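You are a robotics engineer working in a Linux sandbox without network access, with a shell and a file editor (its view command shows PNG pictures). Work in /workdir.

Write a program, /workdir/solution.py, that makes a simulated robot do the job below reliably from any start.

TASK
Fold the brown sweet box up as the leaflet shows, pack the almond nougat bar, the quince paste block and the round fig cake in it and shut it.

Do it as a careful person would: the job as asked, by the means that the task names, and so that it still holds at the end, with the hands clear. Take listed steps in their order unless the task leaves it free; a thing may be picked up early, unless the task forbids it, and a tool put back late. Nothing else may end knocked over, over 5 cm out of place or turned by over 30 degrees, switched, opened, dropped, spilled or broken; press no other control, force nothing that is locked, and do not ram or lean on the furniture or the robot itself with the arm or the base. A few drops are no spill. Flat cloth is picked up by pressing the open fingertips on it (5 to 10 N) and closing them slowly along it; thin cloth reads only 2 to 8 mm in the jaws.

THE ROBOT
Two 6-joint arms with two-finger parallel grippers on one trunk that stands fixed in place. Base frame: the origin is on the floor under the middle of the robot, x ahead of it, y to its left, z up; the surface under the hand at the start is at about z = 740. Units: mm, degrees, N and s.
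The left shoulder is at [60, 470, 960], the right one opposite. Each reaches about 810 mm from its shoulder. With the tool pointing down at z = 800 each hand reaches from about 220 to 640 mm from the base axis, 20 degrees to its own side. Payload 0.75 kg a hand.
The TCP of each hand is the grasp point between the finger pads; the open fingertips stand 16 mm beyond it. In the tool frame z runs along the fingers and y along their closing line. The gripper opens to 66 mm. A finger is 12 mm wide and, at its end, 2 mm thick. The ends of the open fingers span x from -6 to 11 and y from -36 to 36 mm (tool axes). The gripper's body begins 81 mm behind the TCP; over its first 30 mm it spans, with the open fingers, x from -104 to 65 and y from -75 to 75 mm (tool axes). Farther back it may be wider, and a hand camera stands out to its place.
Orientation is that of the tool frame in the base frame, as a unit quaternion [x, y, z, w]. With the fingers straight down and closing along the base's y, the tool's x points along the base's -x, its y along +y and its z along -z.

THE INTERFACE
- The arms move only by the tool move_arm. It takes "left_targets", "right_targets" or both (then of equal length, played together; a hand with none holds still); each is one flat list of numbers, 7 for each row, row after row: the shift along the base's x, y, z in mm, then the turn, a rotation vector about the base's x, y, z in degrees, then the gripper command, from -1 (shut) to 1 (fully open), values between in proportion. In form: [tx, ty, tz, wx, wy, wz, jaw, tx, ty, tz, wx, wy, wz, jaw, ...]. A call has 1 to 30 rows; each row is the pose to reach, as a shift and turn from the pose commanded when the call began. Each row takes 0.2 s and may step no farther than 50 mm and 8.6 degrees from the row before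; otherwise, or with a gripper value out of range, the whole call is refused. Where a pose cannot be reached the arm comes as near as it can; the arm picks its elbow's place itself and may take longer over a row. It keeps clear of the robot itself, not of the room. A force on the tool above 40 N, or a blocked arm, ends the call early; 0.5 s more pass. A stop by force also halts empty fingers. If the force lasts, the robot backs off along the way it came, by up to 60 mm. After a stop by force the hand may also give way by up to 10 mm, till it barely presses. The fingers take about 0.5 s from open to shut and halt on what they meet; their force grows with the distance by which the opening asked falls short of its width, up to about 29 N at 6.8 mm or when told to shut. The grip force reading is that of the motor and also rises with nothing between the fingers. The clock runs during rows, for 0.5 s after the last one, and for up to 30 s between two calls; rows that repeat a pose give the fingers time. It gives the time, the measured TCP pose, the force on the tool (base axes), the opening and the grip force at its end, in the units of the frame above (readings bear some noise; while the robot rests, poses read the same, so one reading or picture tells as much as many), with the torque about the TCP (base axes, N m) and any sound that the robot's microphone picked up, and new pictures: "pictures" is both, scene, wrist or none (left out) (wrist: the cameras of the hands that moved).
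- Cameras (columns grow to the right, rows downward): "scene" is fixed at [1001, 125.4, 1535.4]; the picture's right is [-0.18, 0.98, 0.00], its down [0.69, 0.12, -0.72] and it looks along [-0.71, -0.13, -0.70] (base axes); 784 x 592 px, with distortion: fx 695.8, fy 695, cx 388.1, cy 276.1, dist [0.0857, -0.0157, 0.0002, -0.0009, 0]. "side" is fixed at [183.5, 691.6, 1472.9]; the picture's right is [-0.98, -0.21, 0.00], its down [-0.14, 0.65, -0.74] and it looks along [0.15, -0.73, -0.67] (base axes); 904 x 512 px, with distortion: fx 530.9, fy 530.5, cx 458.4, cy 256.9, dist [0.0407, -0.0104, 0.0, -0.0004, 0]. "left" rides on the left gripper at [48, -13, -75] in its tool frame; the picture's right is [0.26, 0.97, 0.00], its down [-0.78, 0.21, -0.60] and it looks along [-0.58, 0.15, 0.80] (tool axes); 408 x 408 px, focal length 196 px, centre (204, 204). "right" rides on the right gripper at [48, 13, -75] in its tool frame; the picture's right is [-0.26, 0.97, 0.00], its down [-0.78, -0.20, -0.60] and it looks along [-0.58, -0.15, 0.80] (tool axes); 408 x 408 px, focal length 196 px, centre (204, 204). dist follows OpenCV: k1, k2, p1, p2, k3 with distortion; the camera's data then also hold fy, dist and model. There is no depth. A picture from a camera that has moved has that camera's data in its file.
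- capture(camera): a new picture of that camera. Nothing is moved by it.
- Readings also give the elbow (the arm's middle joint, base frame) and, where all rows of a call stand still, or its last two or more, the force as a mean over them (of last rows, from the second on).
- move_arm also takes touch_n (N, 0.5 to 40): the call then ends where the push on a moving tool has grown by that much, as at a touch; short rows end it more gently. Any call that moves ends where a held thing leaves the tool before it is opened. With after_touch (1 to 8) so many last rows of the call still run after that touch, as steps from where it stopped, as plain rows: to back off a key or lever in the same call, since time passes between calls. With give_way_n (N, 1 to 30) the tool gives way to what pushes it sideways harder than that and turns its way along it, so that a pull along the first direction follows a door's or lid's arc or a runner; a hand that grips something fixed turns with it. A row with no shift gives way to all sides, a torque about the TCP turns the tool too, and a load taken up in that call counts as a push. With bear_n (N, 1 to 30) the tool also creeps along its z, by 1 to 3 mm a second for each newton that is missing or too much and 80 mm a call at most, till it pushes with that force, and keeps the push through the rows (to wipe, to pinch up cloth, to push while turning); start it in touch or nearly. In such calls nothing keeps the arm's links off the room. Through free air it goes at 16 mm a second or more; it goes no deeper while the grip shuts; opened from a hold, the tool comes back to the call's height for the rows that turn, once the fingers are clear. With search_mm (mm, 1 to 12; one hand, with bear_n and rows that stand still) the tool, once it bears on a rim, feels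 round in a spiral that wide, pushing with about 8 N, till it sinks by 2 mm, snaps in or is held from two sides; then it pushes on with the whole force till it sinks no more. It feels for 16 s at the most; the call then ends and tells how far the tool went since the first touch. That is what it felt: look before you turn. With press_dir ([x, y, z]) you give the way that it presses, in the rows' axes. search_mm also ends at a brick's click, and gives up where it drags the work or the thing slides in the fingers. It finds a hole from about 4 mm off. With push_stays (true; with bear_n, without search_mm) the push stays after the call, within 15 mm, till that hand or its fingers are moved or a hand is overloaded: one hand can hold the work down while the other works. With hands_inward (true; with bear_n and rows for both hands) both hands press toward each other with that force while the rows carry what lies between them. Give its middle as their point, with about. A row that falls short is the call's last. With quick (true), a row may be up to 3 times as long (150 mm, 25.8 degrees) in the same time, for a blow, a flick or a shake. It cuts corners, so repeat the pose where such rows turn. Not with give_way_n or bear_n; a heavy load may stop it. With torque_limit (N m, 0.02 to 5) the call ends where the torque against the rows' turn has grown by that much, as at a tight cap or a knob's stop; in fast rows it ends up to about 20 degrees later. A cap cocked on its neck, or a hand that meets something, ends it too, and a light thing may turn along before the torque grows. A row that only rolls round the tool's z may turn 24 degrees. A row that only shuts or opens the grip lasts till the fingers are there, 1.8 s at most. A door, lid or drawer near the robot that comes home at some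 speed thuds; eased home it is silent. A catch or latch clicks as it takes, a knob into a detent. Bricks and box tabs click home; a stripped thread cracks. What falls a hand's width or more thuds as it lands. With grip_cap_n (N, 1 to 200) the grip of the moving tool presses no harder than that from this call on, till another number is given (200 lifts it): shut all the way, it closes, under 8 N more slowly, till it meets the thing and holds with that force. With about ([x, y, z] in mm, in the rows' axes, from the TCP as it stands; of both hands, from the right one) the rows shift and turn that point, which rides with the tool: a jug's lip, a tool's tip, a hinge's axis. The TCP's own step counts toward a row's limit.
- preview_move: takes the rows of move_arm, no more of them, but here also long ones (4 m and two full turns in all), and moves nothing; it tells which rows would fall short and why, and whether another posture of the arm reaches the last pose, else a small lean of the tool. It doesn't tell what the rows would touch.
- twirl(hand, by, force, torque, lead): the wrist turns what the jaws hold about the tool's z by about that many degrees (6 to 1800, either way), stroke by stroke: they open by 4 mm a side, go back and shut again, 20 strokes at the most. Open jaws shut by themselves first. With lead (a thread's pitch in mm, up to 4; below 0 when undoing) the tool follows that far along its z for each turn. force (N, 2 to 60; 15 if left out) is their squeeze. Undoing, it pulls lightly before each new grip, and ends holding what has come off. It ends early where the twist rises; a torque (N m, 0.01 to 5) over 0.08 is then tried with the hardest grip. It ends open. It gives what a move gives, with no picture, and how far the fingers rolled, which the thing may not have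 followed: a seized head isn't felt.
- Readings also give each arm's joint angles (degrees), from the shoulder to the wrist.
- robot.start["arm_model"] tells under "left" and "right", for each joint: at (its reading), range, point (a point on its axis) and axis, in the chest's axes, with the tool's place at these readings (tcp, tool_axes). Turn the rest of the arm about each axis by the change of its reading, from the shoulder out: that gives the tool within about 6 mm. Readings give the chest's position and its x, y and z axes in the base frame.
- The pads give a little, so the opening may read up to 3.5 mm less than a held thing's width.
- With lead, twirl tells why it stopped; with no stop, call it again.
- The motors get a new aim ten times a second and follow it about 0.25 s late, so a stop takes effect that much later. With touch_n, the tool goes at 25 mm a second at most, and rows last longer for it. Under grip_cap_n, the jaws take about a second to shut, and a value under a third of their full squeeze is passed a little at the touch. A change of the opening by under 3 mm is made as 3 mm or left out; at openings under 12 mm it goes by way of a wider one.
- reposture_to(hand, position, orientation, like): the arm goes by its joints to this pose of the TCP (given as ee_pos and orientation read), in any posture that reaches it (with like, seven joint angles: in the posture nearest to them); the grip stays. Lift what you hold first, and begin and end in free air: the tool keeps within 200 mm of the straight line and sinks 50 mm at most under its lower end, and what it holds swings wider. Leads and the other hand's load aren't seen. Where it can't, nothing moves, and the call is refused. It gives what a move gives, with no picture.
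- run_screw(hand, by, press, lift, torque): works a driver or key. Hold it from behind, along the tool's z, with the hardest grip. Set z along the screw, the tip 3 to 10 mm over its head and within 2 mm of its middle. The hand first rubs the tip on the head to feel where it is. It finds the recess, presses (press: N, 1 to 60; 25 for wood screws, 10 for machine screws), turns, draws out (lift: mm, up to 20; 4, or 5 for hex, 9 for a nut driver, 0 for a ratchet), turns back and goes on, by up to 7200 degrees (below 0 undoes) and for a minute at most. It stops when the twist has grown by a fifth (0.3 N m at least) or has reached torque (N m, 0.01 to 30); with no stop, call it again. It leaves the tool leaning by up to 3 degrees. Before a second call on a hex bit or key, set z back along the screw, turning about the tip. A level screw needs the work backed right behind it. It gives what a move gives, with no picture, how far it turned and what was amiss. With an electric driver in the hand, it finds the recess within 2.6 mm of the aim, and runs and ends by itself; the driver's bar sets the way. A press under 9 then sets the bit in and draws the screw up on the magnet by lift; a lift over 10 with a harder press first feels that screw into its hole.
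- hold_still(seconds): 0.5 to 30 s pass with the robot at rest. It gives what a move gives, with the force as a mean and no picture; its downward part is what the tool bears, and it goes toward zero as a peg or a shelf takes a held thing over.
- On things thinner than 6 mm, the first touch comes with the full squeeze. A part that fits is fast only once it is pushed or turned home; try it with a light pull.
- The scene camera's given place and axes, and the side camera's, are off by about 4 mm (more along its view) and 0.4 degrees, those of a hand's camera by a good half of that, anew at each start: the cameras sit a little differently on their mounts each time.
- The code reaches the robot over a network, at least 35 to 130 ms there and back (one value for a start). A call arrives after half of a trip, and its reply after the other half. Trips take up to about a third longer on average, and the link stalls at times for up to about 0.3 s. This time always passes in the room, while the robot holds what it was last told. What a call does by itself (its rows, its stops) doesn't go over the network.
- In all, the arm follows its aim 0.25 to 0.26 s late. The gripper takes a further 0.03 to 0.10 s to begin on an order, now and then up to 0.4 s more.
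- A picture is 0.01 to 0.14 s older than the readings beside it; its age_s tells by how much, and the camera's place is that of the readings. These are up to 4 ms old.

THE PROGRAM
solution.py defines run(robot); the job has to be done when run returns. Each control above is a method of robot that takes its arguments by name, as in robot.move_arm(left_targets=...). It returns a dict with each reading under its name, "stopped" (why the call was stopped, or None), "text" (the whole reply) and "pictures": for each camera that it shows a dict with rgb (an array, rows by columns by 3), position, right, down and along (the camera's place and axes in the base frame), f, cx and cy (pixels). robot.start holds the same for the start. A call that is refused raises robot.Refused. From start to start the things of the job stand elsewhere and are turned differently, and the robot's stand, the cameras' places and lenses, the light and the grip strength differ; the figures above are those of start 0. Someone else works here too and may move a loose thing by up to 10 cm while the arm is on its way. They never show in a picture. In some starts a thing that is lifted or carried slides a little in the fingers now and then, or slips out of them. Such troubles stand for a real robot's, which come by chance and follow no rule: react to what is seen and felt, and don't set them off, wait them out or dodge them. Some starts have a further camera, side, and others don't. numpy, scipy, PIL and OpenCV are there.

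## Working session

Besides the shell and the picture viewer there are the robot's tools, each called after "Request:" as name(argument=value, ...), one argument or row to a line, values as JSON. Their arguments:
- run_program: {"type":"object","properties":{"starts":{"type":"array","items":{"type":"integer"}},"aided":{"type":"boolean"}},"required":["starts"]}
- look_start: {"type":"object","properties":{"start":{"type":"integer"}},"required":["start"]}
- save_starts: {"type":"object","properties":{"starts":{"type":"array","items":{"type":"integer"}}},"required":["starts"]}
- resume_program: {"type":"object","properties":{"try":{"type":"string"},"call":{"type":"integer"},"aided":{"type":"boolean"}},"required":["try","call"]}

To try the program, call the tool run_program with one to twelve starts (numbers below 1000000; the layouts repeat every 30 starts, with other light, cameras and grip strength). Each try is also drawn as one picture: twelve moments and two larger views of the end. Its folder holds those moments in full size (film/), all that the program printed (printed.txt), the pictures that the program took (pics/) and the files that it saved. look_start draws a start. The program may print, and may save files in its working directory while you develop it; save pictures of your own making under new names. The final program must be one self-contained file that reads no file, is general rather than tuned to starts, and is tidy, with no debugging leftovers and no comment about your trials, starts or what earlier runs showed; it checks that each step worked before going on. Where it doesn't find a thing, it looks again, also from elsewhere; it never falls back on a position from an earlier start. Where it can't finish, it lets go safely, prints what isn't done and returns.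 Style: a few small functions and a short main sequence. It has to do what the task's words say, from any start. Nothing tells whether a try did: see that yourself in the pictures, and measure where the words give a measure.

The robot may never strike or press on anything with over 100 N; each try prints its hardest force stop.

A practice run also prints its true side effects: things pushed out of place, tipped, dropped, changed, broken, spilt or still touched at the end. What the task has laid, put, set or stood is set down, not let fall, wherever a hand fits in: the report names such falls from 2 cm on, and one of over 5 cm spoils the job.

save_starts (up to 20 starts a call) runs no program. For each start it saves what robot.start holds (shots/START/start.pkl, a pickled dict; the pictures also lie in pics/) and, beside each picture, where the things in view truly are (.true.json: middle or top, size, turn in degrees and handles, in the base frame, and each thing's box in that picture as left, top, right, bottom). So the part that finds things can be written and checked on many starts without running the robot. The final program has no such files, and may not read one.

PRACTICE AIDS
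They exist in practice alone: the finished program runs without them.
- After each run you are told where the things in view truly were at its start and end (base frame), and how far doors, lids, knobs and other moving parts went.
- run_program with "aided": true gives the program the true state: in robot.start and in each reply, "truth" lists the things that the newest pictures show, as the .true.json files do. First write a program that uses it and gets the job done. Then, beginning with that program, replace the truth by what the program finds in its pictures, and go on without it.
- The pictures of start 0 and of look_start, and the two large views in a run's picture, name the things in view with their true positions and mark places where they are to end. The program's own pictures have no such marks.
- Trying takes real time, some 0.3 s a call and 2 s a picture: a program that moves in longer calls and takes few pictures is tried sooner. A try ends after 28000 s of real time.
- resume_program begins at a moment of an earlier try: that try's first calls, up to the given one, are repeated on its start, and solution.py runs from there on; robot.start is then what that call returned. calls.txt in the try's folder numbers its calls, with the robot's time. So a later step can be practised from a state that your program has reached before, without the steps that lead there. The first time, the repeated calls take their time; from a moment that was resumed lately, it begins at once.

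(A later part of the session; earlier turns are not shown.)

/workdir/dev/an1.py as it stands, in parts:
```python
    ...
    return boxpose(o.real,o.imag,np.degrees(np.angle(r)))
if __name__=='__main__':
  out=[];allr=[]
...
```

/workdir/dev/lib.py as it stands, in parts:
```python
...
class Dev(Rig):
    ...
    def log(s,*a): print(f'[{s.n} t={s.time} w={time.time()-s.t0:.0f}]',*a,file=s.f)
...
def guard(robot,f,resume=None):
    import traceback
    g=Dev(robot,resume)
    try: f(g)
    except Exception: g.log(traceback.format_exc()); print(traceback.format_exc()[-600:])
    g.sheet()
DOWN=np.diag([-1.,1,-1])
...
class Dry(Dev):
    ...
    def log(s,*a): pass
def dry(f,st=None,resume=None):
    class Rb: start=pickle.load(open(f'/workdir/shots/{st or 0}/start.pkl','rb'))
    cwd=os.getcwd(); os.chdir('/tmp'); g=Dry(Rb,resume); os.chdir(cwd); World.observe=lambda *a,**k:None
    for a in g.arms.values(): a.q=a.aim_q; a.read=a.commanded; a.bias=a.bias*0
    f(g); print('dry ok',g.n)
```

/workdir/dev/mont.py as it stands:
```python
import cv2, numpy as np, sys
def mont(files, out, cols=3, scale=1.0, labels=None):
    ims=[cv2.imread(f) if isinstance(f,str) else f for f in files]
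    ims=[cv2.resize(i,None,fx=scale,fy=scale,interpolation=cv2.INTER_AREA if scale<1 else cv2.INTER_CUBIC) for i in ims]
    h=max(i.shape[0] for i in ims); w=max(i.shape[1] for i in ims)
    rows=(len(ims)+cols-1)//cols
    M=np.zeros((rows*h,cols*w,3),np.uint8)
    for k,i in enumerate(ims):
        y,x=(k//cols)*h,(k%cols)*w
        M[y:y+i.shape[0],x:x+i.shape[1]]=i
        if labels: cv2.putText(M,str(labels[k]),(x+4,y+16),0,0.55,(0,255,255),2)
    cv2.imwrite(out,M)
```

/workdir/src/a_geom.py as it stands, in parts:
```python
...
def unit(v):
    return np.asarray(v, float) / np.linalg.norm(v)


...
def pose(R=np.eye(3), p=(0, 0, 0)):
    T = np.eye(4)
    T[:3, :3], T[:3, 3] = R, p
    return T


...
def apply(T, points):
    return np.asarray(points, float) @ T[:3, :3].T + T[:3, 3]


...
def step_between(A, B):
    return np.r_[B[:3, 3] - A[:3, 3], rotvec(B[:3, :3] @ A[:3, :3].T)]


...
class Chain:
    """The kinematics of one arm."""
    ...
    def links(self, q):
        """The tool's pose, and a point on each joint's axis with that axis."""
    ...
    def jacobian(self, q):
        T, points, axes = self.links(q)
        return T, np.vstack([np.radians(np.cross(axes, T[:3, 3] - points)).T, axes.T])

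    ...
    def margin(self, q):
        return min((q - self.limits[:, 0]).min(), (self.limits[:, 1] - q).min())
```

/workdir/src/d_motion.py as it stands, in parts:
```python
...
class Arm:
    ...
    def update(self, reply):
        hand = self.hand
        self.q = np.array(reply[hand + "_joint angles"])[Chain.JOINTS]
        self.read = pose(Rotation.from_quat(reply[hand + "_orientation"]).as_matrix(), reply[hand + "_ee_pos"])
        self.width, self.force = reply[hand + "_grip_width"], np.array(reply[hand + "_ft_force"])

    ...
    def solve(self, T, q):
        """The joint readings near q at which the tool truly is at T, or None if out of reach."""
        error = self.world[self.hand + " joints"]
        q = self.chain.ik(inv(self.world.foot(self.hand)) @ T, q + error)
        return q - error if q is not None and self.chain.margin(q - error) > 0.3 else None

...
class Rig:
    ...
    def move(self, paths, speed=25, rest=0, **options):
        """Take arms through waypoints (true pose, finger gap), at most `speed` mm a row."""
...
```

```bash
cd /workdir; cat > dev/an6.py <<'E'
import sys; sys.path.insert(0,'/workdir/dev')
from lib import *
np.set_printoptions(precision=2)
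st=pickle.load(open('/workdir/shots/19/start.pkl','rb'))
ch={h:Chain(st,h) for h in HANDS}
for run,n in(('009_start19',12),('010_start19',60)):
    C=pickle.load(open(f'runs/{run}/calls.pkl','rb')); last={}
    for h,rows,q,aq,read,F in C[:n]:
        c=ch[h]; m=step_between(c.fk(q),read)
        qr=c.ik(read,q); qa=c.ik(rows[-1],q)
        print(h[0],'q',q.round(0),'mv',(q-last.get(h,q)).round(1),'dq',(qr-qa),'qr-q',(qr-q) if run<'010' else ''); last[h]=q
print(ch['right'].points,ch['right'].axes,ch['right'].limits,ch['right'].at)
E
python3 dev/an6.py
```

```text
l q [ 28.  -8. 113.   1.  75.  28.] mv [0. 0. 0. 0. 0. 0.] dq [ 0.09  0.36 -1.54  0.59  1.27  0.28] qr-q [-0.02 -0.01 -0.06  0.01  0.01  0.02]
r q [ 27.  -8. 115.  -0.  74.  27.] mv [0. 0. 0. 0. 0. 0.] dq [-0.27 -0.32 -0.06 -0.32  0.28 -0.18] qr-q [ 0.03 -0.04  0.04 -0.1   0.04 -0.03]
l q [ 36.  15. 106.  33.  57.  -3.] mv [  9.   22.7  -6.9  32.1 -18.1 -30.4] dq [-0.5  -0.49  0.55  0.95  0.41 -0.1 ] qr-q [-0.04 -0.05 -0.06 -0.01  0.01  0.02]
l q [ 48.  22. 104.  -1.  35. -48.] mv [ 11.9   7.3  -2.6 -33.7 -22.  -45.6] dq [-1.02 -0.62 -1.26  3.62  3.3  -3.24] qr-q [ 0.02 -0.01 -0.11  0.16  0.08 -0.19]
l q [ 38.  22. 115.  54.  50. -66.] mv [-10.6  -0.1  11.2  54.8  14.9 -17.8] dq [-0.34 -0.55 -0.69 -0.14  2.36  0.93] qr-q [-0.05  0.09  0.01  0.1   0.05 -0.11]
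l q [ 49.  19. 115.  33.  21.  23.] mv [ 10.9  -3.5   0.4 -20.7 -28.6  88.9] dq [-0.13 -0.02  1.12  0.66 -0.2  -0.5 ] qr-q [-0.03  0.03 -0.06 -0.09  0.02  0.1 ]
l q [ 35.   2. 118.   0.  60.  35.] mv [-13.7 -16.4   2.6 -32.6  39.1  12.4] dq [ 0.01 -0.24 -1.06  1.    0.93  0.  ] qr-q [ 0.02  0.08 -0.05 -0.02 -0.04 -0.03]
r q [ 36.  15. 107.  32.  56.  -2.] mv [  9.2  23.4  -7.8  31.8 -18.  -29.6] dq [-0.68 -0.44  1.17 -0.06 -0.57  0.2 ] qr-q [-0.02 -0.03  0.09  0.09 -0.08 -0.09]
r q [ 47.  23. 104.  -1.  35. -51.] mv [ 10.8   8.4  -2.7 -32.4 -20.6 -48.3] dq [-0.73 -0.48  0.53  2.12  0.48 -2.08] qr-q [ 0.06  0.04 -0.13  0.02  0.11  0.01]
r q [ 37.  23. 114.  56.  51. -70.] mv [ -9.7  -0.1  10.4  56.8  15.5 -18.9] dq [ 0.   -0.09  0.14  0.41  0.23 -0.26] qr-q [ 0.04  0.05 -0.04 -0.14 -0.03 -0.01]
r q [ 48.  20. 114.  33.  24.  22.] mv [ 10.8  -3.7  -0.5 -22.6 -27.   91.5] dq [-0.12  0.38  1.18 -0.87 -0.56  0.89] qr-q [-0.01  0.02  0.06 -0.1  -0.07  0.03]
r q [ 34.   3. 117.   1.  62.  33.] mv [-13.8 -16.2   3.3 -32.8  38.5  11.3] dq [-0.02  0.17 -0.39 -0.08  0.42  0.03] qr-q [ 0.01  0.04 -0.12  0.02  0.13  0.06]
r q [ 25.  43.  73.  21.  66. -73.] mv [0. 0. 0. 0. 0. 0.] dq [-0.27 -0.26  1.28  0.76  0.38 -0.21] qr-q 
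r q [ 25.  44.  72.  21.  67. -73.] mv [ 0.   0.3 -0.4  0.2  0.3 -0.3] dq [-0.25  0.02  0.85  0.95  0.68 -0.52] qr-q 
r q [ 25.  44.  72.  21.  67. -73.] mv [ 0.   0.  -0.1  0.   0.3  0. ] dq [-0.31  0.23  1.09  1.18  0.47 -0.78] qr-q 
r q [ 25.  44.  72.  21.  67. -73.] mv [ 0.   0.  -0.2  0.   0.4  0. ] dq [-0.28  0.58  0.79  1.13  0.54 -0.87] qr-q 
r q [ 25.  44.  72.  21.  68. -73.] mv [ 0.   0.  -0.3  0.   0.4  0. ] dq [-0.29  0.81  0.75  1.21  0.54 -1.1 ] qr-q 
r q [ 25.  44.  71.  21.  68. -73.] mv [ 0.   0.  -0.2  0.   0.3  0.1] dq [-0.24  1.1   0.61  1.12  0.58 -1.03] qr-q 
r q [ 25.  44.  71.  21.  68. -73.] mv [ 0.   0.  -0.1 -0.1  0.5  0.2] dq [-0.27  1.41  0.59  1.23  0.71 -1.04] qr-q 
r q [ 25.  44.  71.  21.  68. -73.] mv [ 0.   0.   0.   0.  -0.1  0. ] dq [-0.23  1.21  0.32  1.04  1.07 -0.71] qr-q 
r q [ 25.  44.  71.  21.  68. -73.] mv [ 0.   0.   0.   0.  -0.4  0. ] dq [-0.28  0.85  0.4   1.11  0.9  -0.77] qr-q 
r q [ 25.  44.  71.  21.  68. -73.] mv [ 0.   0.   0.   0.  -0.3  0. ] dq [-0.25  0.55  0.3   0.95  0.94 -0.45] qr-q 
r q [ 25.  44.  71.  21.  67. -73.] mv [ 0.   0.   0.   0.  -0.4  0. ] dq [-0.27  0.34  0.06  0.94  1.01 -0.39] qr-q 
r q [ 25.  44.  71.  21.  67. -73.] mv [ 0.   0.1  0.   0.1 -0.5 -0.1] dq [-0.28  0.12  0.    1.01  0.83 -0.43] qr-q 
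r q [ 25.  44.  71.  21.  66. -73.] mv [ 0.   0.2  0.   0.  -0.4 -0.1] dq [-0.28  0.09 -0.12  0.99  0.95 -0.21] qr-q 
r q [ 25.  44.  71.  21.  67. -73.] mv [ 0.   0.2 -0.1  0.1  0.6  0. ] dq [-0.14  0.01  0.99  1.21  0.36 -0.5 ] qr-q 
r q [ 25.  45.  70.  21.  68. -73.] mv [ 0.   0.7 -1.2 -0.1  0.6  0.1] dq [ 0.03  0.18  0.7   1.13  0.55 -0.47] qr-q 
r q [ 25.  46.  69.  21.  68. -73.] mv [-0.1  0.7 -1.3  0.   0.6  0. ] dq [ 0.04  0.36  0.43  1.23  0.71 -0.53] qr-q 
r q [ 25.  46.  68.  21.  69. -73.] mv [-0.2  0.6 -1.2 -0.2  0.6  0. ] dq [-0.04  0.33  0.32  1.08  0.79 -0.42] qr-q 
r q [ 25.  47.  67.  21.  69. -73.] mv [-0.2  0.6 -0.9  0.   0.3  0. ] dq [-0.07  0.42  0.51  1.23  0.6  -0.65] qr-q 
r q [ 25.  47.  67.  21.  69. -73.] mv [ 0.   0.   0.   0.  -0.1  0. ] dq [-0.17  0.97 -0.58  1.04  1.07 -0.44] qr-q 
r q [ 25.  47.  68.  21.  68. -73.] mv [ 0.  -0.1  1.1  0.  -0.5  0. ] dq [-0.34  1.47 -0.59  1.04  0.99 -0.56] qr-q 
r q [ 25.  47.  69.  21.  68. -73.] mv [ 0.   0.   1.2  0.  -0.6  0. ] dq [-0.48  1.93 -0.27  0.97  0.81 -0.52] qr-q 
r q [ 25.  46.  70.  21.  67. -73.] mv [ 0.  -0.7  1.3  0.1 -0.7  0. ] dq [-0.64  1.79 -0.09  0.99  0.78 -0.46] qr-q 
r q [ 25.  45.  71.  21.  67. -73.] mv [ 0.1 -0.6  0.9  0.1 -0.5 -0.1] dq [-0.68  1.81 -0.26  0.85  0.87 -0.33] qr-q 
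r q [ 25.  45.  72.  21.  66. -73.] mv [ 0.1 -0.7  1.3  0.1 -0.5  0. ] dq [-0.72  1.53  0.21  0.95  0.58 -0.34] qr-q 
r q [ 25.  45.  72.  21.  67. -73.] mv [ 0.1  0.1 -0.8  0.   0.5  0. ] dq [-0.81  0.87  0.75  1.16  0.62 -0.81] qr-q 
r q [ 25.  45.  71.  21.  67. -73.] mv [ 0.2  0.  -0.5  0.   0.1  0.1] dq [-0.84  0.68  0.67  1.15  0.7  -1.18] qr-q 
r q [ 26.  45.  71.  21.  67. -73.] mv [ 0.3  0.  -0.3  0.   0.1  0.3] dq [-0.87  0.39  0.87  1.26  0.59 -1.33] qr-q 
r q [ 26.  45.  70.  21.  67. -72.] mv [ 0.2  0.  -0.3  0.   0.   0.1] dq [-1.    0.03  1.32  1.32  0.28 -1.46] qr-q 
r q [ 26.  45.  70.  21.  67. -72.] mv [ 0.3  0.2 -0.8  0.   0.4  0.5] dq [-0.97 -0.01  0.98  1.35  0.51 -1.34] qr-q 
r q [ 26.  45.  70.  21.  67. -72.] mv [ 0.   0.  -0.1  0.   0.   0. ] dq [-0.69  0.28  0.42  1.3   0.68 -0.97] qr-q 
r q [ 26.  45.  70.  21.  67. -72.] mv [ 0.   0.   0.1  0.  -0.3  0. ] dq [-0.37  0.6  -0.14  1.15  0.76 -0.54] qr-q 
r q [ 26.  45.  70.  21.  67. -72.] mv [ 0.   0.   0.3  0.   0.  -0.2] dq [-0.07  0.88 -0.39  1.12  0.9  -0.29] qr-q 
r q [ 26.  45.  70.  21.  67. -73.] mv [-0.3  0.   0.5  0.   0.  -0.4] dq [-0.12  1.11 -0.27  1.14  0.85 -0.43] qr-q 
r q [ 26.  45.  71.  21.  67. -73.] mv [-0.3  0.   0.3  0.  -0.1 -0.3] dq [-0.1   1.35 -0.51  1.06  0.96 -0.36] qr-q 
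r q [ 25.  45.  72.  21.  67. -73.] mv [-0.4  0.   0.8  0.  -0.2 -0.4] dq [-0.19  1.57 -0.16  1.05  0.79 -0.41] qr-q 
r q [ 25.  45.  72.  21.  67. -73.] mv [ 0.  -0.1  0.   0.  -0.1  0. ] dq [-0.44  1.18  0.46  1.04  0.5  -0.74] qr-q 
r q [ 23.  52.  57.  20.  74. -73.] mv [ -1.7   6.7 -14.7  -1.    7.6   0.7] dq [-0.41  0.15  0.68  1.07  0.77 -1.01] qr-q 
r q [ 25.  46.  71.  21.  67. -73.] mv [ 1.3 -6.1 14.1  0.9 -7.3 -0.4] dq [-0.88  1.81 -0.23  0.9   0.79 -0.41] qr-q 
r q [ 25.  45.  72.  21.  66. -73.] mv [ 0.2 -0.4  0.8  0.1 -0.4 -0.2] dq [-0.76  1.42  0.52  1.08  0.51 -0.72] qr-q 
r q [ 29.  47.  65.  21.  68. -68.] mv [ 4.2  2.1 -6.6 -0.6  1.8  4.8] dq [-0.29 -0.25  1.3   1.2   0.12 -0.87] qr-q 
r q [ 26.  45.  71.  21.  67. -73.] mv [-3.5 -1.9  5.9  0.1 -1.7 -4.3] dq [-0.02  1.68 -0.15  0.65  0.67 -0.19] qr-q 
r q [ 26.  45.  72.  21.  66. -73.] mv [ 0.  -0.4  0.5  0.1 -0.4 -0.1] dq [-0.03  1.21  0.26  0.76  0.28 -0.3 ] qr-q 
r q [ 26.  42.  71.  20.  71. -72.] mv [-0.1 -3.2 -1.  -0.5  4.9  1.3] dq [-0.03  1.43  1.27  0.94  0.01 -0.92] qr-q 
r q [ 26.  44.  71.  21.  67. -73.] mv [ 0.   2.   0.6  0.4 -4.5 -1.2] dq [-0.03  0.06 -0.1   0.6   0.62 -0.25] qr-q 
[[  60.  -470.   912. ]
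 [  60.  -470.   960. ]
 [  83.4 -464.5 1264.9]
 [ 278.1 -418.7 1267. ]
 [ 375.4 -395.7 1268. ]
 [ 373.2 -396.3 1163.3]] [[ 0.    0.    1.  ]
 [-0.23  0.97  0.  ]
 [-0.23  0.97  0.  ]
 [ 0.97  0.23  0.01]
 [-0.23  0.97 -0.  ]
 [-0.02 -0.   -1.  ]] [[-175.  175.]
 [-104.   70.]
 [   2.  178.]
 [-175.  175.]
 [-105.  126.]
 [-175.  175.]] [13.25 -6.72 96.12 -0.01 91.81 13.18]
```

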